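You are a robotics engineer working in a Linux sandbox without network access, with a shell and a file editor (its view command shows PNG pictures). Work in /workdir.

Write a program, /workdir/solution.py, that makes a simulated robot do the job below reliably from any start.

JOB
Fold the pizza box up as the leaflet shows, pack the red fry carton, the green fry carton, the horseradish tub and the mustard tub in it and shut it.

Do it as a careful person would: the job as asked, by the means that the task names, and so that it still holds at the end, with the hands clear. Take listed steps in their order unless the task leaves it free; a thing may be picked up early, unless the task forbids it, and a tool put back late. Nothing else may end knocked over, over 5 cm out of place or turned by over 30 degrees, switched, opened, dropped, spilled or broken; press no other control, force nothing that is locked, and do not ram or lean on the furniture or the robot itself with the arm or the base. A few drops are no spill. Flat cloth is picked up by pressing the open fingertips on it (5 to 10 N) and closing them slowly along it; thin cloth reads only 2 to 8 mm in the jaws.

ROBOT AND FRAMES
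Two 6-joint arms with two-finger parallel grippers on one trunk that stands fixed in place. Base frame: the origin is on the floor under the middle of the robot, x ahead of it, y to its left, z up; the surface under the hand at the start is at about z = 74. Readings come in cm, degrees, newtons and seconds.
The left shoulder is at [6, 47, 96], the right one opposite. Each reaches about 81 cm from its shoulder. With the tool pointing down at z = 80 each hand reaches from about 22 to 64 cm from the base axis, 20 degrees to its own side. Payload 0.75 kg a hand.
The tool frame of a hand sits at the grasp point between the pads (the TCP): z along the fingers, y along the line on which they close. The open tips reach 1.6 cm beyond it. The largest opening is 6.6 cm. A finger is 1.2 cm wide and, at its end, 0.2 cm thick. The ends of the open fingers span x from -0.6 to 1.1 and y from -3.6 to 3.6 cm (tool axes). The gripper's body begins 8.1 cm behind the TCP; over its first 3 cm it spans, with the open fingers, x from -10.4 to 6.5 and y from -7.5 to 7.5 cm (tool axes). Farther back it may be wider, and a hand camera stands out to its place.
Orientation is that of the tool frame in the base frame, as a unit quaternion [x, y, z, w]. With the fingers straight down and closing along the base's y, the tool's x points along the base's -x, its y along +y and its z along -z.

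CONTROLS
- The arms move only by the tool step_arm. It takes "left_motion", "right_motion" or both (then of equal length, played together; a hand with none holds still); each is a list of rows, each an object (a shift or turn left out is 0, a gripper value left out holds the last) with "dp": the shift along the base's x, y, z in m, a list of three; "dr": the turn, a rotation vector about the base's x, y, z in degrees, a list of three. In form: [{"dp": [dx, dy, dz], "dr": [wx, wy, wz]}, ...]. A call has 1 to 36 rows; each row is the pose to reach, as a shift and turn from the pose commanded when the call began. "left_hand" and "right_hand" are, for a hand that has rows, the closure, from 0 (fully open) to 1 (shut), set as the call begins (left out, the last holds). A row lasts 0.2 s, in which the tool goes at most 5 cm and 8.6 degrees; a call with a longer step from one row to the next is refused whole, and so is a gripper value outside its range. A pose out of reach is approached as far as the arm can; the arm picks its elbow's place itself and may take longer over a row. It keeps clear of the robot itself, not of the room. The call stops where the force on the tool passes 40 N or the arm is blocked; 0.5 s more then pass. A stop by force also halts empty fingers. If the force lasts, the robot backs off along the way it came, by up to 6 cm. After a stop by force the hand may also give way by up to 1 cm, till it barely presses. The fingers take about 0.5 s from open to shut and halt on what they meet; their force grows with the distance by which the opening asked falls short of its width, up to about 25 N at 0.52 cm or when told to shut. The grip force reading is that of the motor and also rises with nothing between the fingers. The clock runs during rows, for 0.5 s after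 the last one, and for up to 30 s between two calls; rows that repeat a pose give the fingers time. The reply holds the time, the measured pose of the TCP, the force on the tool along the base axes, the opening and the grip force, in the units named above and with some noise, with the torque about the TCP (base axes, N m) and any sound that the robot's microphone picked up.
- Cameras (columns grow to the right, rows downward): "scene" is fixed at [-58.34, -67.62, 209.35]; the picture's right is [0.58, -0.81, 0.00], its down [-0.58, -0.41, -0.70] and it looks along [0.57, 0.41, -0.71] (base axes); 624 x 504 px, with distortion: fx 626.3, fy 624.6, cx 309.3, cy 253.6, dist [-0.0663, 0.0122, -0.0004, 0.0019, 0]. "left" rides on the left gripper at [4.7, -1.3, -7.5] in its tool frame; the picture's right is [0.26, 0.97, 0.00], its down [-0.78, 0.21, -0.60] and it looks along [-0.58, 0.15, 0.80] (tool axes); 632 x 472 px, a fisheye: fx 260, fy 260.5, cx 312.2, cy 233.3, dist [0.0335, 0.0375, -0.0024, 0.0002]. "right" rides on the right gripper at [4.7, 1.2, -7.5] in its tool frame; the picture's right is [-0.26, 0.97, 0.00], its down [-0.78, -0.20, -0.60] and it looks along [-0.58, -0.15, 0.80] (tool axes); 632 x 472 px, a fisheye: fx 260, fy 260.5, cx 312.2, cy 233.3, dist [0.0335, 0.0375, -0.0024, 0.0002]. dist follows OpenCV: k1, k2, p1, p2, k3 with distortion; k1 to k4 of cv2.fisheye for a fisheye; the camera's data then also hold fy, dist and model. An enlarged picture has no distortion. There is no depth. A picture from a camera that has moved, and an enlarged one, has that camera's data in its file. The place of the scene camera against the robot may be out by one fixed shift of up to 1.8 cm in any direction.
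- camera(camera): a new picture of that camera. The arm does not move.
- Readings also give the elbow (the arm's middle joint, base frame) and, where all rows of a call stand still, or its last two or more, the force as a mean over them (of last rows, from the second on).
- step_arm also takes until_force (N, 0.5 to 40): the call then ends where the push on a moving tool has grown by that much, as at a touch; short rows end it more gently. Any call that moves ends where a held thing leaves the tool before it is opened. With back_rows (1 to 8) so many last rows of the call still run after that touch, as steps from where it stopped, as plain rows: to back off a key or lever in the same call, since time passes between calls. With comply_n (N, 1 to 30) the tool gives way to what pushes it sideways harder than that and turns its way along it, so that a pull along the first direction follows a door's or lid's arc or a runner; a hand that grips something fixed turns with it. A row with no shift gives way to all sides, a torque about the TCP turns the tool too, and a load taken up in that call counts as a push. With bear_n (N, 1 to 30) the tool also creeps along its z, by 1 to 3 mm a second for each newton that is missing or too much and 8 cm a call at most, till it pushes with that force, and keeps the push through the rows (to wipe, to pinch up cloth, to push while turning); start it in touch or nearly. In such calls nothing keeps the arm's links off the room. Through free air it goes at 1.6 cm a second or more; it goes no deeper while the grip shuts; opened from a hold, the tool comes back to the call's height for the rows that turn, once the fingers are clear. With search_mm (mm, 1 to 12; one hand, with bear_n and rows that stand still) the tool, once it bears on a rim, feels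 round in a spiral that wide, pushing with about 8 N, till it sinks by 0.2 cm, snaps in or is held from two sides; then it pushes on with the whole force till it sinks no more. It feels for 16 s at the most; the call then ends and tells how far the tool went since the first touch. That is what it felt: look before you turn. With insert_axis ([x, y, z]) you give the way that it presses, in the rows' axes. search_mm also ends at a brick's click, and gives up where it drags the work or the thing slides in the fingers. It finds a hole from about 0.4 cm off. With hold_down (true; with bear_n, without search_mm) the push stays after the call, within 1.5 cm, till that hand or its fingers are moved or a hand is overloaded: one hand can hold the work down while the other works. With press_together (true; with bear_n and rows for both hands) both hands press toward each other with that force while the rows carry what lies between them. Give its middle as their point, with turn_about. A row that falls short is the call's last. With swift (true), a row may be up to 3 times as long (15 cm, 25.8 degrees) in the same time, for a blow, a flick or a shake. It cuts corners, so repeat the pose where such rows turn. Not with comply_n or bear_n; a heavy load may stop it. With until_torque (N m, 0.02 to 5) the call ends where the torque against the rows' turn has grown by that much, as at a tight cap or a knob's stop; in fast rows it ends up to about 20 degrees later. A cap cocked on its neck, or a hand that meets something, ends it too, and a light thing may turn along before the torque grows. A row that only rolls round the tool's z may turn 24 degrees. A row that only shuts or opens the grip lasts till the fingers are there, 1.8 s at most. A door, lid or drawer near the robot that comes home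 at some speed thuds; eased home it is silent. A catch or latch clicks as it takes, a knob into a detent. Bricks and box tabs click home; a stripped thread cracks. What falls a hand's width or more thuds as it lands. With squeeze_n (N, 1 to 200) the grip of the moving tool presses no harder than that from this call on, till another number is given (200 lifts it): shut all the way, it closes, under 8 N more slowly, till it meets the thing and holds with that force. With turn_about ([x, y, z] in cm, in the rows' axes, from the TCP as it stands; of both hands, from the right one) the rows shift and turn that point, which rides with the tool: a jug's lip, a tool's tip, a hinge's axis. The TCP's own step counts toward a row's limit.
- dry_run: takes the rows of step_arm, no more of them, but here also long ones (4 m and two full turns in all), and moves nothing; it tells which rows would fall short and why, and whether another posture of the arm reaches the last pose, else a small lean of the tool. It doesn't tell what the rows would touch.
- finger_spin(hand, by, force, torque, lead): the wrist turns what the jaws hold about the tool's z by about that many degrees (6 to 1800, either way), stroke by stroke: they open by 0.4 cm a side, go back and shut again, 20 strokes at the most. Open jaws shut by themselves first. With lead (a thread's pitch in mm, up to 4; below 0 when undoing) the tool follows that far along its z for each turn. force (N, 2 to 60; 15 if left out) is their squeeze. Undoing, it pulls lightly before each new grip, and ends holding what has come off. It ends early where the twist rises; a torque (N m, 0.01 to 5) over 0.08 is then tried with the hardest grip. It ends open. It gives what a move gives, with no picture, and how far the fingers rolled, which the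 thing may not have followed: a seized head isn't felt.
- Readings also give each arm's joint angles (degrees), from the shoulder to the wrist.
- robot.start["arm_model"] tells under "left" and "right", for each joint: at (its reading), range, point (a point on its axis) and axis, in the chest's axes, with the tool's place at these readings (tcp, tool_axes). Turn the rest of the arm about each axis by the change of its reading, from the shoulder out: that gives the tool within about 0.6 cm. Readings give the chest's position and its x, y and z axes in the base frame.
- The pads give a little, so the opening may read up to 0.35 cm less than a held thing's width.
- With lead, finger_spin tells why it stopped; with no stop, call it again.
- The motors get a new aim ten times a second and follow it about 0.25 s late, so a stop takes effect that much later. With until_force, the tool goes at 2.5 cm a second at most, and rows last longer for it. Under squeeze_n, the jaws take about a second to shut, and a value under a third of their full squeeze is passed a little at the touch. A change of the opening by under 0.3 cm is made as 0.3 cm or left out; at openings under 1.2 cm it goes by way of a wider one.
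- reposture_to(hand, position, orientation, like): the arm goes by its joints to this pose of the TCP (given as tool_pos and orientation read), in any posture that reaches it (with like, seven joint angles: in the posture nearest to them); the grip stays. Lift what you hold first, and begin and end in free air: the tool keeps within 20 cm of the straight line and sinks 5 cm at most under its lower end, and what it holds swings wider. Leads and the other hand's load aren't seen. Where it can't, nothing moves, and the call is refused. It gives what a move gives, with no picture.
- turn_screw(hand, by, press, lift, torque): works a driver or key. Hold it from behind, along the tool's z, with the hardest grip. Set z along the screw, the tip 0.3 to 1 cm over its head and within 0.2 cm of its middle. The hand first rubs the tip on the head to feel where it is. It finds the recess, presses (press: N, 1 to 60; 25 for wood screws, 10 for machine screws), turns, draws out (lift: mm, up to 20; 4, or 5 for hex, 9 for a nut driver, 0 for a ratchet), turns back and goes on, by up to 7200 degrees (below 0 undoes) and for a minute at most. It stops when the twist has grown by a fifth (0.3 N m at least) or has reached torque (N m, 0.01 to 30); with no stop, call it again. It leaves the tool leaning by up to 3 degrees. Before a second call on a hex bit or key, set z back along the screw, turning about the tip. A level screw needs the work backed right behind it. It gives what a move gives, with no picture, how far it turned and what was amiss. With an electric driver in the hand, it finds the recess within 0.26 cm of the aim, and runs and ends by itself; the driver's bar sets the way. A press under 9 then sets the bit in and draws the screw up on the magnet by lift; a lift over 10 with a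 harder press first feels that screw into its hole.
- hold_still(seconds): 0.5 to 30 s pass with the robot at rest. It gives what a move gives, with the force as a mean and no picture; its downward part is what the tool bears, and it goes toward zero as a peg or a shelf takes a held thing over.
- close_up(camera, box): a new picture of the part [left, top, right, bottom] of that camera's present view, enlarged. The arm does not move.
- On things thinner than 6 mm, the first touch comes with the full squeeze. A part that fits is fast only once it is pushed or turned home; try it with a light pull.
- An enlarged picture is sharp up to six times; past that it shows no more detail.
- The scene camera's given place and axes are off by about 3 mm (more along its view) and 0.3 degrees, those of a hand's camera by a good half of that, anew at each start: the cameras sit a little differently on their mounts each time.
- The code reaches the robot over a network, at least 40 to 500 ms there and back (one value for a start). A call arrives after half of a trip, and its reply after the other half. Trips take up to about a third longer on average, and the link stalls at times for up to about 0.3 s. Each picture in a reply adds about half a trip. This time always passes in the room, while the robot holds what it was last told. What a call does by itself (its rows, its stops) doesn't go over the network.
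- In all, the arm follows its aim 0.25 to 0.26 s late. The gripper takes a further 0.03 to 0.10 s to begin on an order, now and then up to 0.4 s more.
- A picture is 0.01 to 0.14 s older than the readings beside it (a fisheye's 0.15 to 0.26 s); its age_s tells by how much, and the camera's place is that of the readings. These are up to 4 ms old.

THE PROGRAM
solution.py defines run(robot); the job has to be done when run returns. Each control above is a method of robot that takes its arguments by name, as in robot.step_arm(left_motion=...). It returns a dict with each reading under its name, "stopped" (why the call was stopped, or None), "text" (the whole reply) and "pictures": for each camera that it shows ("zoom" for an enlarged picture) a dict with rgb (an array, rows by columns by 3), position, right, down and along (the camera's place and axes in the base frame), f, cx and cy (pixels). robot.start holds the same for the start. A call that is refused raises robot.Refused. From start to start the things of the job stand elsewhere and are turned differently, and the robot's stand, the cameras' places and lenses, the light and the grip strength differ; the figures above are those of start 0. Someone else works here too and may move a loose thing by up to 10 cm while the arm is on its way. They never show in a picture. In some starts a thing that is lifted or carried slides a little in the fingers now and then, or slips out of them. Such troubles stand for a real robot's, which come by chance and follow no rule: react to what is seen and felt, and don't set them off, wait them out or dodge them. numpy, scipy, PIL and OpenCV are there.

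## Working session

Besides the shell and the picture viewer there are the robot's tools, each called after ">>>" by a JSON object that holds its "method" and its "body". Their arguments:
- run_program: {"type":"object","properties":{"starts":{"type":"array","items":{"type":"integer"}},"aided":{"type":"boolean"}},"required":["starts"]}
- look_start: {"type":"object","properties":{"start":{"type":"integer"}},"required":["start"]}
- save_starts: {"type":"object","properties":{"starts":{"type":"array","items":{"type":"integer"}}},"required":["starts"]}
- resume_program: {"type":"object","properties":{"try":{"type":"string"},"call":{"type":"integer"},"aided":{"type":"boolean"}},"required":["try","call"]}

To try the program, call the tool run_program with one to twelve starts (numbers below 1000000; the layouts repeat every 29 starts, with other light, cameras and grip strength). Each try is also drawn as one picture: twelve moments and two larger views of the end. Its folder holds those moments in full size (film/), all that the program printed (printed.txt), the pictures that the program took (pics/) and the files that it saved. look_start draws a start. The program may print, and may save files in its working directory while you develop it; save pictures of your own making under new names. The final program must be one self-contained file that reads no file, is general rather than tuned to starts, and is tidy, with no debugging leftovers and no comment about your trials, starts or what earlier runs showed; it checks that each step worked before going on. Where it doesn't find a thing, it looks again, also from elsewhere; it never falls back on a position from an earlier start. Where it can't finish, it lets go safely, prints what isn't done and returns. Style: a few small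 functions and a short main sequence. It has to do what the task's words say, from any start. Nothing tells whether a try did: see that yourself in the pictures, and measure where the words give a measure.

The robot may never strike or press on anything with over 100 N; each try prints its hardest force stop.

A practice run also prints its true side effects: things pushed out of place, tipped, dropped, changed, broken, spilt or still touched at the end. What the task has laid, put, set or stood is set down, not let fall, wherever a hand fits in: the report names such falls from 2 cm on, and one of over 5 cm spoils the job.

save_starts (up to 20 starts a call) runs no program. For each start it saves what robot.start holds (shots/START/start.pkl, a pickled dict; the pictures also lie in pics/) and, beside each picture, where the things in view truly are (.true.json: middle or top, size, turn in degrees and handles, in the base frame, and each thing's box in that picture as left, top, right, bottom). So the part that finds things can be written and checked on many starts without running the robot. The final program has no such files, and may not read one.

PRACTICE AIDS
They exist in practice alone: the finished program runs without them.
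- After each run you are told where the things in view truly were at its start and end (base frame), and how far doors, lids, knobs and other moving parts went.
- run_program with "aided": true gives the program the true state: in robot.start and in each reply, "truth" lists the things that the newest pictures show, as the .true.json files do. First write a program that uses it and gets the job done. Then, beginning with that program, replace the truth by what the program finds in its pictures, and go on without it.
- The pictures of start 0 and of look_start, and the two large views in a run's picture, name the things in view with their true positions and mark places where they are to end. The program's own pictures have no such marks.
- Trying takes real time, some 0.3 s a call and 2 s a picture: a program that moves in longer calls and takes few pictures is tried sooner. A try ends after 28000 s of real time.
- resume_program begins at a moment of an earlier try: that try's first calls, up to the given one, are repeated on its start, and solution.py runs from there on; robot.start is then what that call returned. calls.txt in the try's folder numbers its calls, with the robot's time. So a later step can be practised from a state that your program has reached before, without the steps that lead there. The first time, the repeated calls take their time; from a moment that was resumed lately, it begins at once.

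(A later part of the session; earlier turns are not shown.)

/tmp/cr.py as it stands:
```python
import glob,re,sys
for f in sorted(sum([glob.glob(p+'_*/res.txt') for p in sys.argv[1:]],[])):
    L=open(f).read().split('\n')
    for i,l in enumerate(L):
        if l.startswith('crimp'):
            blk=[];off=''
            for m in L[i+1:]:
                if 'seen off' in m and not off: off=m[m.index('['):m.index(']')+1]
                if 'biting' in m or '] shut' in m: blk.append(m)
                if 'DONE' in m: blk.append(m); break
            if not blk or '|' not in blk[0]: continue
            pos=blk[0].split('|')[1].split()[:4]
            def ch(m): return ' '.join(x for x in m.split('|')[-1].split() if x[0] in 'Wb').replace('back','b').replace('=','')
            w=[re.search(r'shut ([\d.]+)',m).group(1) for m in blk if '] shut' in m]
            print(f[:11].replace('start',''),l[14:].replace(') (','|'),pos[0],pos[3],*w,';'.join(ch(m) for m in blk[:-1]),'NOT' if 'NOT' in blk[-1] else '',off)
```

```bash
cd /workdir/runs; for r in 082_*; do echo "== $r"; grep -E "TROUBLE|NOT DONE|STOP.*force|ERROR|thud" $r/res.txt | cut -c1-200 | head -10; done; python3 /tmp/cr.py 082
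```

```text
== 082_start58
[28 78s] NOT DONE clear_away red fry carton | 44.7 14.6 74.1 149.0 
STOP stopped in row 2 (right hand): the force on the tool passed its limit at 53 N (the readings are from after the
STOP stopped in row 1 (left hand): the force on the tool passed its limit at 40 N (the readings are from after the 
== 082_start59
[31 75s] NOT DONE clear_away red fry carton | 48.9 13.9 74.1 177.0 
STOP stopped in row 2 (right hand): the force on the tool passed its limit at 49 N (the readings are from after the
== 082_start60
[28 70s] NOT DONE clear_away red fry carton | 43.4 19.7 74.1 178.0 
[437 851s] TROUBLE Failed('the right arm was stopped on its way') [('pack', 1594), ('transfer', 1451), ('approach', 805), ('travel', 797)] | 46.4 21.8 77.1 155.0 18 back=29 lid=-2
[469 924s] TROUBLE Failed('no posture reaches the work') [('pack', 1594), ('transfer', 1450), ('choose', 760)] | 35.7 4.1 74.1 154.0 
[477 935s] TROUBLE Failed('no posture reaches the work') [('pack', 1594), ('transfer', 1450), ('choose', 760)] | 35.7 4.1 74.1 154.0 
[485 948s] TROUBLE Failed('no posture reaches the work') [('pack', 1594), ('transfer', 1450), ('choose', 760)] | 35.7 4.1 74.1 154.0 
[493 962s] TROUBLE Failed('no posture reaches the work') [('pack', 1594), ('transfer', 1450), ('choose', 760)] | 35.7 4.1 74.1 154.0 
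== 082_start62
STOP stopped in row 2 (left hand): the force on the tool passed its limit at 40 N (the readings are from after the 
== 082_start63
STOP stopped in row 2 (left hand): the force on the tool passed its limit at 40 N (the readings are from after the 
STOP stopped in row 1 (right hand): the force on the tool passed its limit at 48 N (the readings are from after the
[367 649s] NOT DONE raise_lid back | 40.1 10.3 74.1 -177.0 
[377 685s] NOT DONE raise_lid back | 40.1 10.3 74.1 -177.0  lid=11
[387 722s] NOT DONE raise_lid back | 40.1 10.3 74.1 -177.0 
[398 755s] NOT DONE raise_lid back | 40.1 10.3 74.1 -177.0 
[408 791s] NOT DONE raise_lid back | 40.1 10.3 74.1 -177.0 
== 082_start65
STOP stopped in row 2 (left hand): the force on the tool passed its limit at 52 N (the readings are from after the 
STOP stopped in row 2 (left hand): the force on the tool passed its limit at 40 N (the readings are from after the 
== 082_start66
[41 100s] NOT DONE clear_away red fry carton | 46.5 8.8 74.1 -13.0 
[56 126s] NOT DONE clear_away red fry carton | 46.5 8.8 74.1 -13.0 
[589 1198s] NOT DONE pack mustard tub | 36.1 -2.4 74.1 -7.0 
[592 1202s] NOT DONE pack mustard tub | 36.1 -2.4 74.1 -7.0 
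== 082_start68
== 082_start70
[57 111s] NOT DONE clear_away green fry carton | 32.7 16.4 74.1 -169.0 
[67 126s] NOT DONE clear_away green fry carton | 32.7 16.4 74.1 -169.0 
[81 145s] NOT DONE clear_away green fry carton | 32.7 16.4 74.1 -169.0 
[98 172s] NOT DONE clear_away green fry carton | 32.7 16.4 74.1 -169.0 
[111 190s] NOT DONE clear_away green fry carton | 32.7 16.4 74.1 -169.0 
== 082_start75
== 082_start77
== 082_start82
STOP stopped in row 2 (right hand): the force on the tool passed its limit at 49 N (the readings are from after the
082_58  1|-1, 15) 39.0 -178.0 0.66 b43 W+91;W+119;b46 W+172  [ 0.47 -0.1  -0.  ]
082_58  -1|-1, 5) 39.2 -176.0 0.66 b42 W-89;W-118;b45 W-172  [ 0.46 -0.05 -0.41]
082_59  1|1, 5) 39.0 -176.0 0.61 b43 W+88;W+118;b46 W+172  
082_59  -1|-1, 5) 39.2 -175.0 0.67 b41 W-91;W-119;b44 W-172  
082_60  1|-1, 15) 39.0 -177.0 0.68 b43 W+87;W+120;b45 W+172  [0.79 0.06 0.43]
082_60  -1|-1, 5) 39.1 -176.0 0.76 b42 W-90;W-120;W-172  [0.8  0.06 0.09]
082_62  1|-1, 15) 39.5 -179.0 0.57 b44 W+84;W+118;b53 W+172  
082_62  -1|-1, 5) 39.7 -178.0 0.62 b41 W-90;W-117;b45 W-172  
082_65  1|-1, 15) 40.0 -175.0 0.74 b43 W+88;b42 W+120;b46 W+172  
082_65  -1|-1, 5) 40.0 -175.0 0.62 b41 W-91;W-117;b45 W-172  
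082_66  -1|-1, 5) 39.4 -4.0 0.64 b42 W-88;W-123;b46 W-172  
082_66  1|1, 5) 39.4 -5.0 0.75 b42 W+91;W+116;b43 W+172  
082_68  1|-1, 15) 39.8 -178.0 0.73 b42 W+94;W+122;b45 W+172  
082_68  -1|-1, 5) 39.7 -178.0 0.69 b41 W-94;W-121;b44 W-172  
082_75  1|-1, 15) 40.0 -176.0 0.7 b43 W+93;W+122;b46 W+172  
082_75  -1|-1, 5) 40.1 -174.0 0.66 b42 W-90;W-118;b45 W-172  
082_77  1|-1, 15) 41.4 -175.0 0.74 b42 W+88;W+120;b45 W+172  
082_77  -1|-1, 5) 41.5 -175.0 0.74 b42 W-92;W-119;b44 W-172  
082_82  1|-1, 15) 39.1 -178.0 0.73 b43 W+90;W+117;b46 W+172  
082_82  -1|-1, 5) 39.2 -178.0 0.76 b41 W-89;W-116;b44 W-172  
```

```bash
cd /workdir; ls; wc -l s/*.py; ls runs | tail -15
```

```text
__pycache__
mk.sh
my
pics
runs
s
s_bak_1410
shots
solution.py
start0
    93 s/a_geo.py
   194 s/b_arm.py
   104 s/c_box.py
   154 s/d_cam.py
   158 s/d_fit.py
   112 s/dev.py
   136 s/e_move.py
   103 s/e_survey.py
     2 s/ed.py
    26 s/ev.py
   450 s/f_fold.py
    74 s/fake.py
     7 s/fd.py
    23 s/feas.py
   209 s/g_pack.py
    34 s/h_main.py
    12 s/i_run.py
    30 s/lib.py
     9 s/off.py
     8 s/pk.py
    21 s/plan.py
    11 s/t.py
    12 s/t10.py
    13 s/t11.py
    29 s/t2.py
    13 s/t3.py
     9 s/t4.py
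    22 s/t5.py
    16 s/t6.py
     6 s/t7.py
    24 s/t8.py
    18 s/t9.py
    16 s/tr.py
     4 s/x1.py
     9 s/x2.py
    15 s/x3.py
  2176 total
080_start55
080_start56
081_start47
082_start58
082_start59
082_start60
082_start62
082_start63
082_start65
082_start66
082_start68
082_start70
082_start75
082_start77
082_start82
```

```bash
cd /workdir/s; cat a_geo.py b_arm.py c_box.py
```

```text
"""Folds a pizza box, packs two fry cartons and two sauce tubs in it and shuts it (cm, degrees, newtons)."""
from collections import namedtuple
from contextlib import suppress
from itertools import product

import cv2
import numpy as np
from scipy.optimize import least_squares
from scipy.spatial import cKDTree
from scipy.spatial.distance import cdist
from scipy.spatial.transform import Rotation

TABLE = 74.0
X, Y, Z = np.eye(3)
SIGNS = (1, -1)


class Failed(Exception):
    """A step could not be done."""


# ---------------------------------------------------------------- poses

def turn(vector):
    return cv2.Rodrigues(np.radians(np.asarray(vector, float)))[0]


def unit(vector):
    return np.asarray(vector, float) / np.linalg.norm(vector)


def pose(place=(0, 0, 0), axes=np.eye(3)):
    T = np.eye(4)
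    T[:3, :3], T[:3, 3] = axes, place
    return T


def inv(T):
    return pose(-T[:3, :3].T @ T[:3, 3], T[:3, :3].T)


def carry(T, points):
    return np.asarray(points, float) @ T[:3, :3].T + T[:3, 3]


def gap(A, B):
    """The shift and the turn that lead from pose A to pose B."""
    return np.r_[B[:3, 3] - A[:3, 3], Rotation.from_matrix(B[:3, :3] @ A[:3, :3].T).as_rotvec(degrees=True)]


def nudge(T, step):
    return pose(T[:3, 3] + step[:3], turn(step[3:]) @ T[:3, :3])


def shifted(T, shift):
    return pose(T[:3, 3] + shift, T[:3, :3])


def arc(radius, angle, along=0.0):
    """A point in a crease's frame: x is the panel lying flat, z its inner side, y runs along the crease."""
    return np.array([radius * np.cos(np.radians(angle)), along, radius * np.sin(np.radians(angle))])


def hand(tip, pointing, closing, offset=0.0):
    """The tool pose that has the fingertip at tool y = offset on the given point."""
    z = unit(pointing)
    y = unit(closing - z * np.dot(closing, z))
    axes = np.array([np.cross(y, z), y, z]).T
    return pose(tip - axes @ (0.27, offset, 1.6), axes)


def leaning(tip, bearing, lean, flip):
    """A hand on a point that leans towards the given compass bearing, with its fingers side by side."""
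    back = turn(Z * bearing) @ X
    return hand(tip, -Z - np.tan(np.radians(lean)) * back, flip * np.cross(Z, back))


def astride(H, tip, elevation, offset, flip, tilt=0):
    """A hand across the crease H that comes from the given elevation; offset > 0 means its outer finger's tip."""
    return H @ hand(tip, -arc(1, elevation, np.tan(np.radians(tilt))), flip * arc(1, elevation - 90), flip * offset)


def slanting(H, tip, angle, tilt, end, flip, offset=0.0, out=0.0):
    """A hand with its pads at an angle about the crease H. It points along the crease from the given end,
    or by tilt towards it; offset > 0 means the tip of the finger that is ahead in the sense of folding."""
    pointing = -end * Y * np.cos(np.radians(tilt)) - arc(np.sin(np.radians(tilt)), angle)
    return H @ hand(tip - out * pointing, pointing, flip * arc(1, angle + 90), flip * offset)


def along_axes(H, vector):
    return H[:3, :3] @ np.asarray(vector, float)


# ---------------------------------------------------------------- arms

JOINTS = [0, 1, 3, 4, 5, 6]
UPPER, FORE, TOOL = np.array([5.95, 0, 30]), 30.0, 20.0
FRICTION = np.array([0.3, 0.5, 0.45, 0.17, 0.18, 0.33])
STIFFNESS = np.array([100.0, 400, 400, 30, 65, 18])
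SAG = np.array([0, 0.9, 0.45, 0, 0, 0])
OPEN = 6.6
FINGER = np.array([(.3, .3, 1, .6), (.3, .55, -.1, .8), (-.2, .85, -1.4, .9), (.9, .85, -1.4, .9), (-.7, 1.3, -3.2, 1.1),
                   (1.3, 1.3, -3.2, 1.1), (-1.2, 1.7, -5.5, 1.4), (1.6, 1.7, -5.5, 1.4)])
PALM = np.array([(x, y, -9, 1.9) for x in (-2.2, 1.4) for y in (-6, -3, 0, 3, 6)] + [
    (5, 0, -7.6, 1.7), (-5.5, 0, -11.5, 1.8), (-9, 0, -11.8, 3), (0, 0, -12, 3), (0, 0, -16, 3.5), (0, 0, -20, 3.6)])
FINGERS = 2 * len(FINGER)


class Arm:
    """Kinematics of one arm, with what has been learnt of its reading errors and its sag."""

    def __init__(self, name, start):
        model, camera = start['arm_model'][name], start['pictures'][name]
        self.name, self.sign = name, (-1 if name == 'left' else 1)
        self.shoulder = np.add(model['point'][1], start['chest position'])
        self.limits = np.array(model['range'])[JOINTS]
        self.limits[2, 1] = 157
        self.q = np.array(model['at'])[JOINTS]
        self.goal = self.q.copy()
        self.error = self.learnt = np.zeros(15)
        self.bias, self.slack, self.push = -SAG, np.zeros(6), np.zeros(3)
        self.width, self.force, self.adrift = OPEN, np.zeros(3), False
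        self.sent = pose(self.chain(self.q + self.bias)[0][:3, 3], np.diag([-1.0, 1, -1]))
        self.mount = inv(self.chain(self.q)[0]) @ camera_pose(camera)

    def chain(self, q):
        """The tool's pose, the joints' axes and a point on each."""
        upper = turn(Z * self.sign * q[0]) @ turn(Y * q[1])
        fore = upper @ turn(Y * q[2]) @ turn(Z * self.sign * q[3])
        tool = fore @ turn(Y * q[4]) @ turn(Z * self.sign * q[5])
        elbow = self.shoulder + upper @ UPPER
        wrist = elbow + FORE * fore[:, 2]
        axes = [Z * self.sign, upper[:, 1], upper[:, 1], fore[:, 2] * self.sign, fore[:, 1], tool[:, 2] * self.sign]
        return pose(wrist + TOOL * tool[:, 2], tool), np.array(axes), np.array([self.shoulder] * 2 + [elbow] + [wrist] * 3)

    def tool(self, q=None, error=None):
        error = self.error if error is None else error
        return shifted(self.chain((self.q if q is None else q) + error[:6])[0], error[6:9])

    def eye(self, q=None, error=None):
        error = self.error if error is None else error
        return self.tool(q, error) @ self.mount @ pose(error[9:12], turn(error[12:]))

    def solve(self, T, near=None, margin=1.5):
        """The joint readings for a tool pose, or None where it is out of reach."""
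        wrist = T[:3, 3] - TOOL * T[:3, 2] - self.error[6:9] - self.shoulder
        upper, crook = np.linalg.norm(UPPER), np.arctan2(UPPER[0], UPPER[2])
        cosine = (wrist @ wrist - upper ** 2 - FORE ** 2) / (2 * upper * FORE)
        if abs(cosine) > np.cos(np.radians(3.5 * margin)):
            return None
        bend, swing = np.arccos(cosine), np.arctan2(wrist[1], wrist[0])
        rise = np.arctan2(np.hypot(*wrist[:2]), wrist[2]) - np.arctan2(FORE * np.sin(bend), upper + FORE * cosine) - crook
        M = (turn(Z * np.degrees(swing)) @ turn(Y * np.degrees(rise + bend + crook))).T @ T[:3, :3]
        found = [np.degrees([self.sign * swing, rise, bend + crook, self.sign * np.arctan2(s * M[1, 2], s * M[0, 2]),
                             s * np.arccos(np.clip(M[2, 2], -1, 1)), self.sign * np.arctan2(s * M[2, 1], -s * M[2, 0])])
                 - self.error[:6] for s in (1, -1)]
        q = found[0] if near is None else min(found, key=lambda q: abs(q[3] - near[3]))
        return q if np.all((q > self.limits[:, 0] + margin) & (q < self.limits[:, 1] - margin)) else None

    def spheres(self, q=None, width=None):
        """Fingers, hand and forearm as spheres (x, y, z, radius), the fingers first."""
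        T, _, points = self.chain((self.goal if q is None else q) + self.error[:6])
        finger = FINGER + [0, (self.width if width is None else width) / 2, 0, 0]
        parts = np.r_[finger, finger * [1, -1, 1, 1], PALM]
        fore = points[3] + np.linspace(0.15, 1, 7)[:, None] * (points[2] - points[3])
        return np.c_[np.r_[carry(T, parts[:, :3]), fore] + self.error[6:9], np.r_[parts[:, 3], [3.6] * 7]]

    def body(self):
        """The whole arm as spheres, where it is now."""
        elbow = self.chain(self.q)[2][2]
        return np.r_[self.spheres(self.q), np.c_[np.linspace(self.shoulder - 15 * Z, self.shoulder, 4), [6] * 4], np.c_[np.linspace(self.shoulder, elbow, 9), [4.5] * 9]]

    def plan(self, way, speed=3.0, spin=6.0):
        """Steps (joint readings, push) through tool poses, each of which may come paired with a push."""
        T0, push0, q, steps = self.tool(self.goal), self.push, self.goal, []
        for stop in way:
            T, push = stop if isinstance(stop, tuple) else (stop, np.zeros(3))
            d = gap(T0, T)
            n = int(np.ceil(max(np.linalg.norm(d[:3]) / speed, np.linalg.norm(d[3:]) / spin, np.linalg.norm(push - push0) / 3, 0.1)))
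            for share in np.arange(1, n + 1) / n:
                last, q = q, self.solve(nudge(T0, d * share), q)
                if q is None or np.abs(q - last).max() > 60:
                    raise Failed(f'the {self.name} arm cannot reach {T[:3, 3].round()}')
                steps.append((q, push0 + (push - push0) * share))
            T0, push0 = T, push
        return steps

    def command(self, q, push):
        """The pose to send for a step: it leads the joints by their sag, their friction and the strain of the push."""
        self.slack = np.clip(self.slack + (q - self.goal) / 0.1, -1, 1)
        self.goal, self.push = q, push
        T, axes, points = self.chain(q)
        strain = np.cross(axes, carry(T, 1.6 * Z) - points) @ push / STIFFNESS
        return self.chain(q + self.bias + FRICTION * self.slack + strain)[0]

    def learn(self):
        self.bias = np.clip(self.bias + np.clip(self.goal - self.q, -1, 1), -SAG - 1.5, 1.5 - SAG)
        self.goal = self.q.copy()


class Rig:
    """The robot's calls, keeping both arms' state up to date."""

    def __init__(self, robot):
        self.robot = robot
        self.arms = [Arm(name, robot.start) for name in ('left', 'right')]
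        self.clicks, self.held, self.front, self.station = 0, None, None, None
        self.greys, self.scene, self.scene_error = {}, robot.start['pictures']['scene'], np.zeros(6)
        self.box, self.items, self.fixed, self.tried = None, {}, np.zeros((0, 3)), []
        self.note(robot.start)

    def other(self, arm):
        return self.arms[arm is self.arms[0]]

    def note(self, reply):
        for arm in self.arms:
            arm.q = np.array(reply[arm.name + '_joint angles'])[JOINTS]
            arm.force = np.array(reply[arm.name + '_wrist_force'])
            arm.width = reply[arm.name + '_finger_gap']
        self.clicks += reply['text'].count('click')
        return reply

    def look(self, camera):
        return self.robot.camera(camera=camera)['pictures'][camera]

    def wait(self, seconds):
        self.note(self.robot.hold_still(seconds=seconds))

    def play(self, paths, grips={}, rest=0, **options):
        """Runs planned steps of one or both arms; tells whether they ran to their end."""
        count = max(map(len, paths.values())) + rest
        marks = [[arm.sent for arm in paths]]
        for k in range(count):
            steps = [(A, gap(A, arm.command(*path[min(k, len(path) - 1)]))) for A, (arm, path) in zip(marks[-1], paths.items())]
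            n = 1 + int(max(max(np.linalg.norm(d[:3]) / 4.8, np.linalg.norm(d[3:]) / 8.4) for _, d in steps))
            marks += [[nudge(A, d * share) for A, d in steps] for share in np.arange(1, n + 1) / n]
        for first in range(1, len(marks), 36):
            for arm, poses in zip(paths, zip(*marks[first:first + 36])):
                options[arm.name + '_motion'] = [{'dp': (d[:3] / 100).tolist(), 'dr': d[3:].tolist()} for d in (gap(arm.sent, T) for T in poses)]
                arm.sent = poses[-1]
                if arm in grips:
                    options[arm.name + '_hand'] = float(np.clip(1 - grips[arm] / OPEN, 0, 1))
            reply = self.note(self.robot.step_arm(**options))
            if reply['stopped']:
                for arm in self.arms:
                    arm.goal, arm.sent, arm.push, arm.adrift = arm.q.copy(), arm.chain(arm.q)[0], np.zeros(3), True
                return False
            for arm in paths:
                if f'{arm.name} hand out of reach' in reply['text']:
                    self.resume(arm)
                    return False
        return True

    def move(self, arm, way, speed=3.0, spin=6.0, grip=None, **options):
        return self.play({arm: arm.plan(way, speed, spin)}, {} if grip is None else {arm: grip}, **options)

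    def resume(self, arm):
        """A stop leaves the commanded pose unknown; this sets it anew, in free air."""
        for lift in (0, 2, 5):
            q = arm.solve(shifted(arm.tool(), lift * Z), arm.q, 0)
            T = arm.command(arm.q if q is None else q, np.zeros(3))
            try:
                self.note(self.robot.reposture_to(hand=arm.name, position=T[:3, 3].tolist(), orientation=Rotation.from_matrix(T[:3, :3]).as_quat().tolist()))
            except self.robot.Refused:
                continue
            arm.sent, arm.adrift = T, False
            return
        arm.goal, arm.sent, arm.adrift = arm.q.copy(), arm.chain(arm.q)[0], True

    def insist(self, arm, way, within=0.12, most=22):
        """Pushes harder along the given way till the tool has got as far as it was sent."""
        for _ in range(4):
            T = arm.tool(arm.goal)
            short = (T[:3, 3] - arm.tool()[:3, 3]) @ way
            if short < within or arm.push @ way > most or not self.move(arm, [(T, arm.push + way * min(4, 5 * short + 0.5))], rest=1):
                return

    def settle(self, arm, T, within=0.12):
        """Brings the tool onto T in free air by its readings."""
        for _ in range(2):
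            arm.learn()
            if np.linalg.norm(arm.tool()[:3, 3] - T[:3, 3]) < within:
                return
            self.move(arm, [T], 1.5, 3, rest=1)
        arm.learn()


# ---------------------------------------------------------------- the box
# Its frame: the middle of the floor, y towards the lid, the front at -y; a side s is +1 or -1 along x.

def both(half):
    return half + [(-x, y) for x, y in half[::-1]]


CARD, WALL = 0.28, 5.32
PANELS = {  # name: (parent, a point of the crease, the way from the crease into the panel, outline lying flat)
    'floor': (None, None, None, both([(9.15, -9.65), (9.15, 9.65)])),
    'front': ('floor', (0, -9.65), -Y, both([(9.25, -9.65), (9.25, -14.96)])),
    'top': ('front', (0, -14.96), -Y, both([(9.1, -14.96), (8.92, -15.64)])),
    'inner': ('top', (0, -15.64), -Y, both([(8.9, -15.64), (8.6, -20.85)])),
    'back': ('floor', (0, 9.65), Y, both([(9.15, 9.65), (9.15, 14.96)])),
    'lid': ('back', (0, 14.96), Y, both([(8.8, 14.96), (8.8, 33.26)])),
    'flap': ('lid', (0, 33.26), Y, both([(8.24, 33.26), (7.06, 37.77)]))}
for _s in (1, -1):
    PANELS['side', _s] = ('floor', (9.15 * _s, 0), X * _s, [(x * _s, y) for x, y in [(9.15, -9.4), (14.47, -9.4), (14.47, 9.4), (9.15, 9.4)]])
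    PANELS['wing', _s] = ('lid', (8.7 * _s, 24), X * _s, [(x * _s, y) for x, y in [
        (8.7, 15.35), (10.05, 16.1), (11.25, 17.15), (12.27, 18.65), (13.22, 20.55), (13.22, 30.88), (8.7, 32.66)]])
    for _name, _e in (('front ear', -1), ('back ear', 1)):
        PANELS[_name, _s] = (('side', _s), (9.15 * _s, 9.32 * _e), Y * _e, [(x * _s, y * _e) for x, y in [
            (9.5, 9.32), (14.28, 9.32), (14.28, 13.3), (13.3, 15.35), (9.5, 15.35)]])


def filled(outline, height=0.0, step=1.0):
    """Points that cover a flat outline."""
    outline = np.array(outline, np.float32)
    grid = product(*[np.linspace(lo, hi, int((hi - lo) / step) + 2) for lo, hi in zip(outline.min(0), outline.max(0))])
    return np.array([(x, y, height) for x, y in grid if cv2.pointPolygonTest(outline, (float(x), float(y)), True) > -0.3])


def sides(outline):
    """The corners of a convex outline, the way to the next corner and the outward direction between them."""
    corners = np.c_[outline, [CARD / 2] * len(outline)]
    ways = np.roll(corners, -1, 0) - corners
    outward = np.cross(ways, Z) / np.linalg.norm(ways, axis=1)[:, None]
    return corners, ways, outward * np.sign(outward[0] @ (corners[0] - corners.mean(0)))


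def flat_crease(name):
    _, point, out, _ = PANELS[name]
    return pose((*point, CARD / 2), np.array([out, np.cross(Z, out), Z]).T)


def standing(x, y, yaw, height=0.0):
    return pose((x, y, TABLE + height), turn(Z * yaw))


SHEETS = {name: filled(panel[3], CARD / 2) for name, panel in PANELS.items()}
SIDES = [sides(panel[3]) for panel in PANELS.values()]
RIM_PANEL, RIM_POINT, RIM_OUT = map(np.array, zip(*[
    (k, corner + share * way, out) for k, panel in enumerate(SIDES) for corner, way, out in zip(*panel)
    for share in np.linspace(0, 1, int(np.linalg.norm(way) / 0.7) + 1, endpoint=False)[1:]]))
CREASES = {name: flat_crease(name) for name in PANELS if name != 'floor'}


class Box:
    """Where the box stands and how far each crease is folded; frames carry the panels there from the flat blank."""

    def __init__(self, place, angles=()):
        self.place = np.array(place, float)
        self.angles = {**dict.fromkeys(CREASES, 0.0), **dict(angles)}
        self.floor = standing(*self.place)
        self.frames = {'floor': self.floor}
        for name, C in CREASES.items():
            parent, angle = self.frames[PANELS[name][0]], self.angles[name]
            self.frames[name] = parent @ C @ pose(axes=turn(-Y * angle)) @ inv(C) if angle else parent

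    def bent(self, angles):
        return Box(self.place, {**self.angles, **angles})

    def crease(self, name, along=0.0):
        return self.frames[PANELS[name][0]] @ CREASES[name] @ pose(Y * along)

    def points(self):
        return np.concatenate([carry(self.frames[name], sheet) for name, sheet in SHEETS.items()])

    def rim(self):
        """Points along the edges of all panels, with the outward direction and the panel's normal at each."""
        frames = np.array(list(self.frames.values()))[RIM_PANEL, :3]
        turned = [np.einsum('nij,nj->ni', frames[..., :3], vectors) for vectors in (RIM_POINT, RIM_OUT)]
        return turned[0] + frames[..., 3], turned[1], frames[..., 2]

    def depth(self, origin, points):
        """Where the rays from origin through the points first meet the card, as shares of the way to them."""
        nearest = np.full(len(points), np.inf)
        for T, (corners, _, outward) in zip(self.frames.values(), SIDES):
            start, ways = carry(inv(T), origin), (points - origin) @ T[:3, :3]
            share = (CARD / 2 - start[2]) / (ways[:, 2] + 1e-12)
            inside = ((start + share[:, None] * ways) @ outward.T < (corners * outward).sum(1) + 0.12).all(1) & (share > 0)
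            nearest[inside] = np.minimum(nearest, share)[inside]
        return nearest


# ---------------------------------------------------------------- the things to pack
# Their frame: the middle of the underside, x along the length.

Kind = namedtuple('Kind', 'outline width height turns score')
CARTON = Kind(both([(5.9, -2.7), (5.9, 2.7)]), 5.4, 2.4, (0, 180), 0.48)
FRIES = np.array(both([(5.3, -2.35), (5.3, 2.35)]))
TUB = Kind([tuple(arc(2.55, angle)[::2]) for angle in range(0, 360, 20)], 5.1, 2.7, range(0, 360, 30), 0.55)
KINDS = {'red fry carton': CARTON, 'green fry carton': CARTON, 'horseradish tub': TUB, 'mustard tub': TUB}
TOPS = {name: filled(kind.outline, kind.height) for name, kind in KINDS.items()}
```

```bash
cd /workdir/s; cat d_cam.py d_fit.py
```

```text
# ---------------------------------------------------------------- pictures

def camera_pose(picture):
    return pose(picture['position'], Rotation.from_matrix(np.array([picture['right'], picture['down'], picture['along']]).T).as_matrix())


def project(picture, eye, points):
    """The pixels of points, seen from the camera pose eye."""
    x, y, z = np.moveaxis(carry(inv(eye), points), -1, 0)
    k = picture.get('dist')
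    if picture.get('model') == 'fisheye':
        r = np.hypot(x, y) + 1e-9
        angle = np.arctan2(r, z)
        scale = angle * np.polyval([*k[::-1], 1], angle ** 2) / r
        u, v = x * scale, y * scale
    else:
        u, v = x / np.maximum(z, 1e-3), y / np.maximum(z, 1e-3)
        if k is not None:
            r2 = u * u + v * v
            scale = np.polyval([k[4], k[1], k[0], 1], r2)
            u, v = u * scale + 2 * k[2] * u * v + k[3] * (r2 + 2 * u * u), v * scale + k[2] * (r2 + 2 * v * v) + 2 * k[3] * u * v
    return np.stack([picture['cx'] + picture['f'] * u, picture['cy'] + picture.get('fy', picture['f']) * v], -1)


def ramp(values, low, high):
    return np.clip((values - low) / (high - low), 0, 1)


def grid(middle=(52, 3), half=(40, 69), step=0.5, height=0.0):
    """Points over the table, x along the rows and y along the columns."""
    x, y = np.meshgrid(*[np.arange(m - h, m + h, step) for m, h in zip(middle, half)], indexing='ij')
    return np.dstack([x, y, np.full_like(x, TABLE + height)])


def sampled(image, pixels):
    pixels = np.asarray(pixels, np.float32)
    return cv2.remap(image, pixels[..., 0], pixels[..., 1], cv2.INTER_LINEAR) if pixels.size else pixels[..., 0]


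class View:
    """A picture in colours relative to the table's grey, with the parts that the arms hide marked."""

    def __init__(self, rig, picture, arm=None):
        self.picture, self.arm, self.q = picture, arm, arm and arm.q.copy()
        self.aim(rig)
        logs = np.log(cv2.GaussianBlur(picture['rgb'].astype(np.float32), (0, 0), 0.7) + 3)
        self.seen = self.unhidden(rig)
        if arm not in rig.greys:
            rig.greys[arm] = self.grey(logs)
        red, green, blue = np.moveaxis(logs - rig.greys[arm], -1, 0)
        self.warmth, self.redness, self.light, self.known = red - blue, red - green, green, {}

    def aim(self, rig):
        self.eye = self.arm.eye(self.q) if self.arm else nudge(camera_pose(self.picture), rig.scene_error)

    def pixels(self, points):
        return project(self.picture, self.eye, points)

    def unhidden(self, rig):
        seen = np.ones(self.picture['rgb'].shape[:2], np.float32)
        if self.arm:
            cv2.circle(seen, (int(self.picture['cx']), int(self.picture['cy'])), 500, 0, 2 * int(500 - 1.2 * self.picture['f']))
        for arm in rig.arms:
            spheres = arm.spheres(arm.q)[:FINGERS] if arm is self.arm else arm.body()
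            local = carry(inv(self.eye), spheres[:, :3])
            for pixel, radius, point in zip(self.pixels(spheres[:, :3]), spheres[:, 3], local):
                distance = np.linalg.norm(point)
                if point[2] > 0.2 * distance:
                    cv2.circle(seen, tuple(pixel.astype(int).tolist()), int(self.picture['f'] * (radius + 0.1 + distance / 150) / distance), 0, -1)
        return seen

    def grey(self, logs):
        """The table's colour: that of the coolest of the well lit parts before the robot."""
        pixels = self.pixels(grid((47, 9), (20, 45), 1))
        colours = sampled(logs, pixels)[sampled(self.seen, pixels) > 0.9]
        colours = colours[colours[:, 1] > np.percentile(colours[:, 1], 60) - 0.45]
        warmth = colours[:, 0] - colours[:, 2]
        return np.median(colours[np.abs(warmth - np.percentile(warmth, 20)) < 0.07], 0).astype(np.float32)

    def evidence(self, name):
        """From -1 (something else) over 0 (not known) to 1 (the named thing)."""
        if name in self.known:
            return self.known[name]
        warmth, redness, light = self.warmth, self.redness, self.light
        value = {'box': lambda: (2 * ramp(warmth, 0.1, 0.36) - 0.7) * ramp(light, -1.3, -0.9) - 0.3,
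                 'table': lambda: 2 * ramp(np.abs(warmth), 0.22, 0.14) * ramp(np.abs(redness - warmth / 2), 0.08, 0.05)
                 * ramp(light, -0.75, -0.55) * ramp(light, 0.5, 0.35) - 1,
                 'pale': lambda: ramp(light, 0.05, 0.3) * ramp(np.abs(warmth), 0.4, 0.25),
                 'fries': lambda: 2 * ramp(warmth + light / 2, 0.55, 0.72) * ramp(redness, 0.8, 0.6) - 1,
                 'rim': lambda: ramp(redness, 0.55, 0.85) - ramp(redness, -0.15, -0.4),
                 'horseradish tub': lambda: 2.5 * np.clip(light - warmth / 2, -1, 1),
                 'mustard tub': lambda: 2 * ramp(warmth - 2 * redness, 0.2, 0.45) * ramp(warmth, 0.2, 0.4) - 1}[name]()
        return self.known.setdefault(name, value * self.seen)

    def covered(self, outlines):
        """The pixels within any of the outlines, at half size."""
        mask = np.zeros(self.seen[::2, ::2].shape, np.uint8)
        for outline in outlines:
            cv2.fillPoly(mask, [np.clip(outline * 4, -1e5, 1e5).astype(np.int32)], 1, shift=3)
        return mask


def plan_view(views, name, points):
    """The evidence for a thing at a grid of points, as a mean over the views in which steep ones count most."""
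    total, weight = 0, 1e-3
    for view in views:
        pixels, rays = view.pixels(points), view.eye[:3, 3] - points
        steep = (rays[..., 2] / np.linalg.norm(rays, axis=2)) ** 3
        total, weight = total + steep * sampled(view.evidence(name), pixels), weight + steep * sampled(view.seen, pixels)
    return total / weight


def search(image, points, outlines, yaws, gate=1):
    """The score and the place at which flat outlines best stand out from their surroundings in a plan view."""
    step = points[1, 0, 0] - points[0, 0, 0]
    half = int((max(np.linalg.norm(outline, axis=1).max() for outline in outlines) + 2) / step)
    found = []
    for yaw in yaws:
        inside = np.zeros((8 * half + 4, 8 * half + 4), np.float32)
        for outline in outlines:
            cv2.fillPoly(inside, [np.round(4 * (outline @ turn(Z * yaw)[1::-1, :2].T / step + half) + 1.5).astype(np.int32)], 1)
        inside = cv2.resize(inside, None, fx=0.25, fy=0.25, interpolation=cv2.INTER_AREA)
        ring = cv2.dilate(inside, cv2.getStructuringElement(cv2.MORPH_ELLIPSE, (2 * int(1.5 / step) + 1,) * 2)) - inside
        scores = cv2.filter2D(image, -1, (inside / inside.sum() - ring / ring.sum()) / 2) * gate
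        best = np.unravel_index(scores.argmax(), scores.shape)
        found.append((scores[best], (*points[best][:2], yaw)))
    return max(found)


def discs(image, step):
    """How well a disc of a tub's size stands out at each point of a plan view, by its face and by its rim."""
    half = int(4.55 / step)
    offsets = np.mgrid[-half:half + 1, -half:half + 1] * step
    radius = np.hypot(*offsets) + 1e-6
    face, beyond = (ramp(edge - radius, -step / 2, step / 2) for edge in (2.55, 4.05))
    ring, rim = beyond - face, np.exp(-((radius - 2.55) / 0.3) ** 2)
    slopes = np.array(np.gradient(cv2.GaussianBlur(image, (0, 0), 0.2 / step), step))
    slopes /= np.maximum(np.hypot(*slopes), 0.5)
    rimmed = -sum(cv2.filter2D(slope, -1, rim * offset / radius) for slope, offset in zip(slopes, offsets)) / rim.sum()
    return rimmed / 2 + cv2.filter2D(image, -1, face / face.sum() - ring / ring.sum()) / 4


def spot(views, name, points):
    """The score and the place of a thing to pack whose top is in the plane of the points."""
    step = points[1, 0, 0] - points[0, 0, 0]
    if KINDS[name] is TUB:
        scores = discs(plan_view(views, name, points), step)
        return scores.max(), (*points.reshape(-1, 3)[scores.argmax(), :2], 0)
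    rim = cv2.blur(plan_view(views, 'rim', points), (int(8 / step),) * 2)
    fries, gate = plan_view(views, 'fries', points), ramp(rim if 'red' in name else -rim, 0, 0.02)
    yaw = search(fries, points, [FRIES], range(0, 180, 10), gate)[1][2]
    return search(fries, points, [FRIES], range(yaw - 6, yaw + 7, 2), gate)


# ---------------------------------------------------------------- keeping track of the box

ARM_DOUBT = np.array([1, 1, 1, 3, 3, 4, .7, .7, .5, .15, .15, .15, .17, .17, .17])
SCENE_DOUBT = np.array([1, 1, 1, .3, .3, .3])
ANY = 140


class Contour:
    """The box's outline as a view should show it, and the edges that the view does show within reach of it."""

    def __init__(self, box, view, reach):
        points, outward, normals = box.rim()
        origin, ways = view.eye[:3, 3], np.cross(outward, normals)
        across = np.cross(ways, points - origin)
        across *= (np.sign((across * outward).sum(1)) / np.linalg.norm(across, axis=1))[:, None]
        face = np.sign((across * normals).sum(1))[:, None] * CARD / 2
        points = points + face * normals
        free = np.isinf(box.depth(origin, points + 0.3 * across)) & np.isinf(box.depth(origin, points + 0.7 * across))
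        pixels = view.pixels(points)
        free &= sampled(view.seen, pixels[None])[0] > 0.9
        self.view, self.index, self.face, pixels = view, np.flatnonzero(free), face[free], pixels[free]
        along, out = (view.pixels(points[free] + 0.01 * way[free]) - pixels for way in (ways, across))
        normal = along[:, ::-1] * (1, -1) / np.linalg.norm(along, axis=1)[:, None]
        scale = 100 * (normal * out).sum(1)[:, None]
        self.gauge = normal / scale
        offsets = np.linspace(-1, 1, 41)
        lines = pixels[:, None] + (normal * scale)[:, None] * reach * offsets[:, None]
        window = (normal * np.sign(scale) * np.maximum(3, 0.25 * np.abs(scale)))[:, None]
        steps = sum(s * sampled(view.evidence('box'), lines - s * part * window) for s in SIGNS for part in (0.2, 0.5, 1)) / 3
        best = np.arange(len(pixels)), (steps - 0.1 * offsets ** 2).argmax(1)
        self.found, self.edges = steps[best] > 0.9, lines[best]

    def misses(self, rim):
        """How far each edge found lies from the outline."""
        pixels = self.view.pixels(rim[0][self.index] + self.face * rim[2][self.index])
        return ((pixels - self.edges) * self.gauge).sum(1)[self.found]


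def fit(rig, views, reaches, place=(0, 0, 0), angles={}, arms=0.0, scene=0.0):
    """Lays the box's outline on its edges in the views by adjusting what is in doubt; gives each view's share that matches."""
    parts = [rig.box.place, list(rig.box.angles.values()), rig.arms[0].error, rig.arms[1].error, rig.scene_error]
    looking = [arms * ARM_DOUBT * any(view.arm is arm for view in views) for arm in rig.arms]
    doubt = np.r_[place, [angles.get(name, 0) for name in CREASES], looking[0], looking[1], scene * SCENE_DOUBT]
    change = np.zeros(np.count_nonzero(doubt))

    def adjust(change):
        values = np.concatenate(parts)
        values[doubt > 0] += change * doubt[doubt > 0]
        where, folds, rig.arms[0].error, rig.arms[1].error, rig.scene_error = np.split(values, np.cumsum([len(part) for part in parts[:-1]]))
        rig.box = Box(where, zip(CREASES, folds))
        for view in views:
            view.aim(rig)
        return rig.box.rim()

    def residuals(change, scale):
        rim = adjust(change)
        misses = np.concatenate([contour.misses(rim) for contour in contours])
        return np.r_[np.sign(misses) * np.sqrt(np.log1p((misses / scale) ** 2)) / 2, change]

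    rim = adjust(change)
    for reach in reaches:
        contours = [Contour(rig.box, view, reach) for view in views]
        change = least_squares(residuals, change, args=(reach / 4,), max_nfev=6).x
        rim = adjust(change)
    return np.array([(np.abs(contour.misses(rim)) < 0.2).sum() / (len(contour.index) + 10) for contour in contours])


def close_view(rig, points, margin):
    """An enlarged scene picture of the given points."""
    eye = nudge(camera_pose(rig.scene), rig.scene_error)
    pixels = project(rig.scene, eye, points)
    margin *= rig.scene['f'] / np.linalg.norm(points.mean(0) - eye[:3, 3])
    size = np.array(rig.scene['rgb'].shape[1::-1])
    corners = np.r_[np.clip(pixels.min(0) - margin, 0, size - 60), np.clip(pixels.max(0) + margin, 60, size)]
    return View(rig, rig.robot.close_up(camera='scene', box=corners.astype(int).tolist())['pictures']['zoom'])


def hand_view(rig, arm):
    return View(rig, rig.look(arm.name), arm)


def cover(box, view):
    """The evidence for card within the box's outline, less that against it, in square centimetres."""
    pixels = view.pixels(box.rim()[0])
    inside = view.covered([pixels[RIM_PANEL == k] for k in range(len(PANELS))])
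    return (inside * view.evidence('box')[::2, ::2]).sum() * (2 * np.linalg.norm(box.floor[:3, 3] - view.eye[:3, 3]) / view.picture['f']) ** 2


def edges(box, view, moved):
    """How well a view shows the edges of the given panels, leaving out those that fall on other edges."""
    points, outward, normals = box.rim()
    origin, own = view.eye[:3, 3], np.isin(RIM_PANEL, moved)
    distance = np.linalg.norm(points - origin, axis=1)
    rays = (points - origin) / distance[:, None]
    across = np.cross(np.cross(outward, normals), rays)[own]
    lines = view.pixels(points[own, None] + (across / np.linalg.norm(across, axis=1)[:, None])[:, None] * np.linspace(-0.45, 0.45, 10)[:, None])
    telling = (box.depth(origin, points[own]) > 1 - 0.5 / distance[own]) & (sampled(view.seen, lines).min(1) > 0.9) \
        & (cKDTree(rays[~own]).query(rays[own])[0] * distance[own] > 0.6)
    light = sampled(view.light, lines)
    return (ramp(np.abs(light[:, 3:] - light[:, :-3]).max(1), 0.1, 0.35) - 0.5)[telling].sum()


def scan(rig, views, name, doubt=ANY):
    """Tries a crease at all angles within the doubt; tells whether it was far from where it was thought to be."""
    def score(step):
        box = rig.box.bent({name: thought + step})
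        return sum(edges(box, view, moved) + cover(box, view) / 5 for view in views) - min(3, abs(step) / 4)

    thought, lowest = rig.box.angles[name], -45 if 'ear' in name[0] else -5
    frames = zip(rig.box.frames.values(), rig.box.bent({name: thought + 9}).frames.values())
    moved = [k for k, (A, B) in enumerate(frames) if not np.allclose(A, B)]
    best = max((step for step in range(-doubt, doubt + 1, 4) if lowest < thought + step < 110 or not step), key=score)
    rig.box = rig.box.bent({name: thought + best})
    return abs(best) > 9


def match(rig, views, changed, doubt=1):
    """Fits the box and the hands' errors in their present postures; gives the share of the outline that matches."""
    for view in views:
        if view.arm:
            view.arm.error = view.arm.learnt
    angles = {**dict.fromkeys(('back', 'lid', 'flap'), 3 * (rig.box.angles['back'] > 10)), **dict.fromkeys(changed, 7)}
    shares = fit(rig, views, (2.5 * doubt, 1.5, 0.8, 0.4), doubt * np.array([1, 1, 3]), angles=angles, arms=0.35)
    return (shares.max() + shares[0]) / 2


def seek(rig, views, was, loose):
    """Searches round the place where the box was, in case it has been moved, and tries its loose creases anew."""
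    views = [close_view(rig, was.points(), 15), *views[1:]]
    places = (Box(was.place + step, was.angles) for step in product(range(-12, 13, 2), range(-12, 13, 2), (-18, 0, 18)))
    rig.box = max(places, key=lambda box: cover(box, views[0]))
    fit(rig, views[:1], (4, 2), (2, 2, 8))
    match(rig, views, loose)
    return match(rig, views, [name for name in loose if scan(rig, views, name)])


def track(rig, views, expect, doubt):
    rig.box = was = rig.box.bent(expect)
    share = match(rig, views, expect)
    if doubt and any([scan(rig, views, name, doubt) for name in expect]):
        share = match(rig, views, expect)
    if share < 0.63:
        near, errors = rig.box, [arm.error for arm in rig.arms]
        loose = [name for name in ('front', 'top', 'inner', 'back', 'lid', 'flap') if name in expect or 10 < was.angles[name] < 80]
        found = seek(rig, views, was, loose)
        if found > share + 0.07:
            return found
        rig.box, (rig.arms[0].error, rig.arms[1].error) = near, errors
    return share


def observe(rig, expect={}, eyes=(), doubt=ANY):
    """Looks at the box after its creases were to go to the expected angles, which they may miss by the doubt."""
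    views = [close_view(rig, np.r_[rig.box.points(), rig.box.bent(expect).points()], 5)] + [hand_view(rig, arm) for arm in eyes]
    track(rig, views, expect, doubt)
    return rig.box
```

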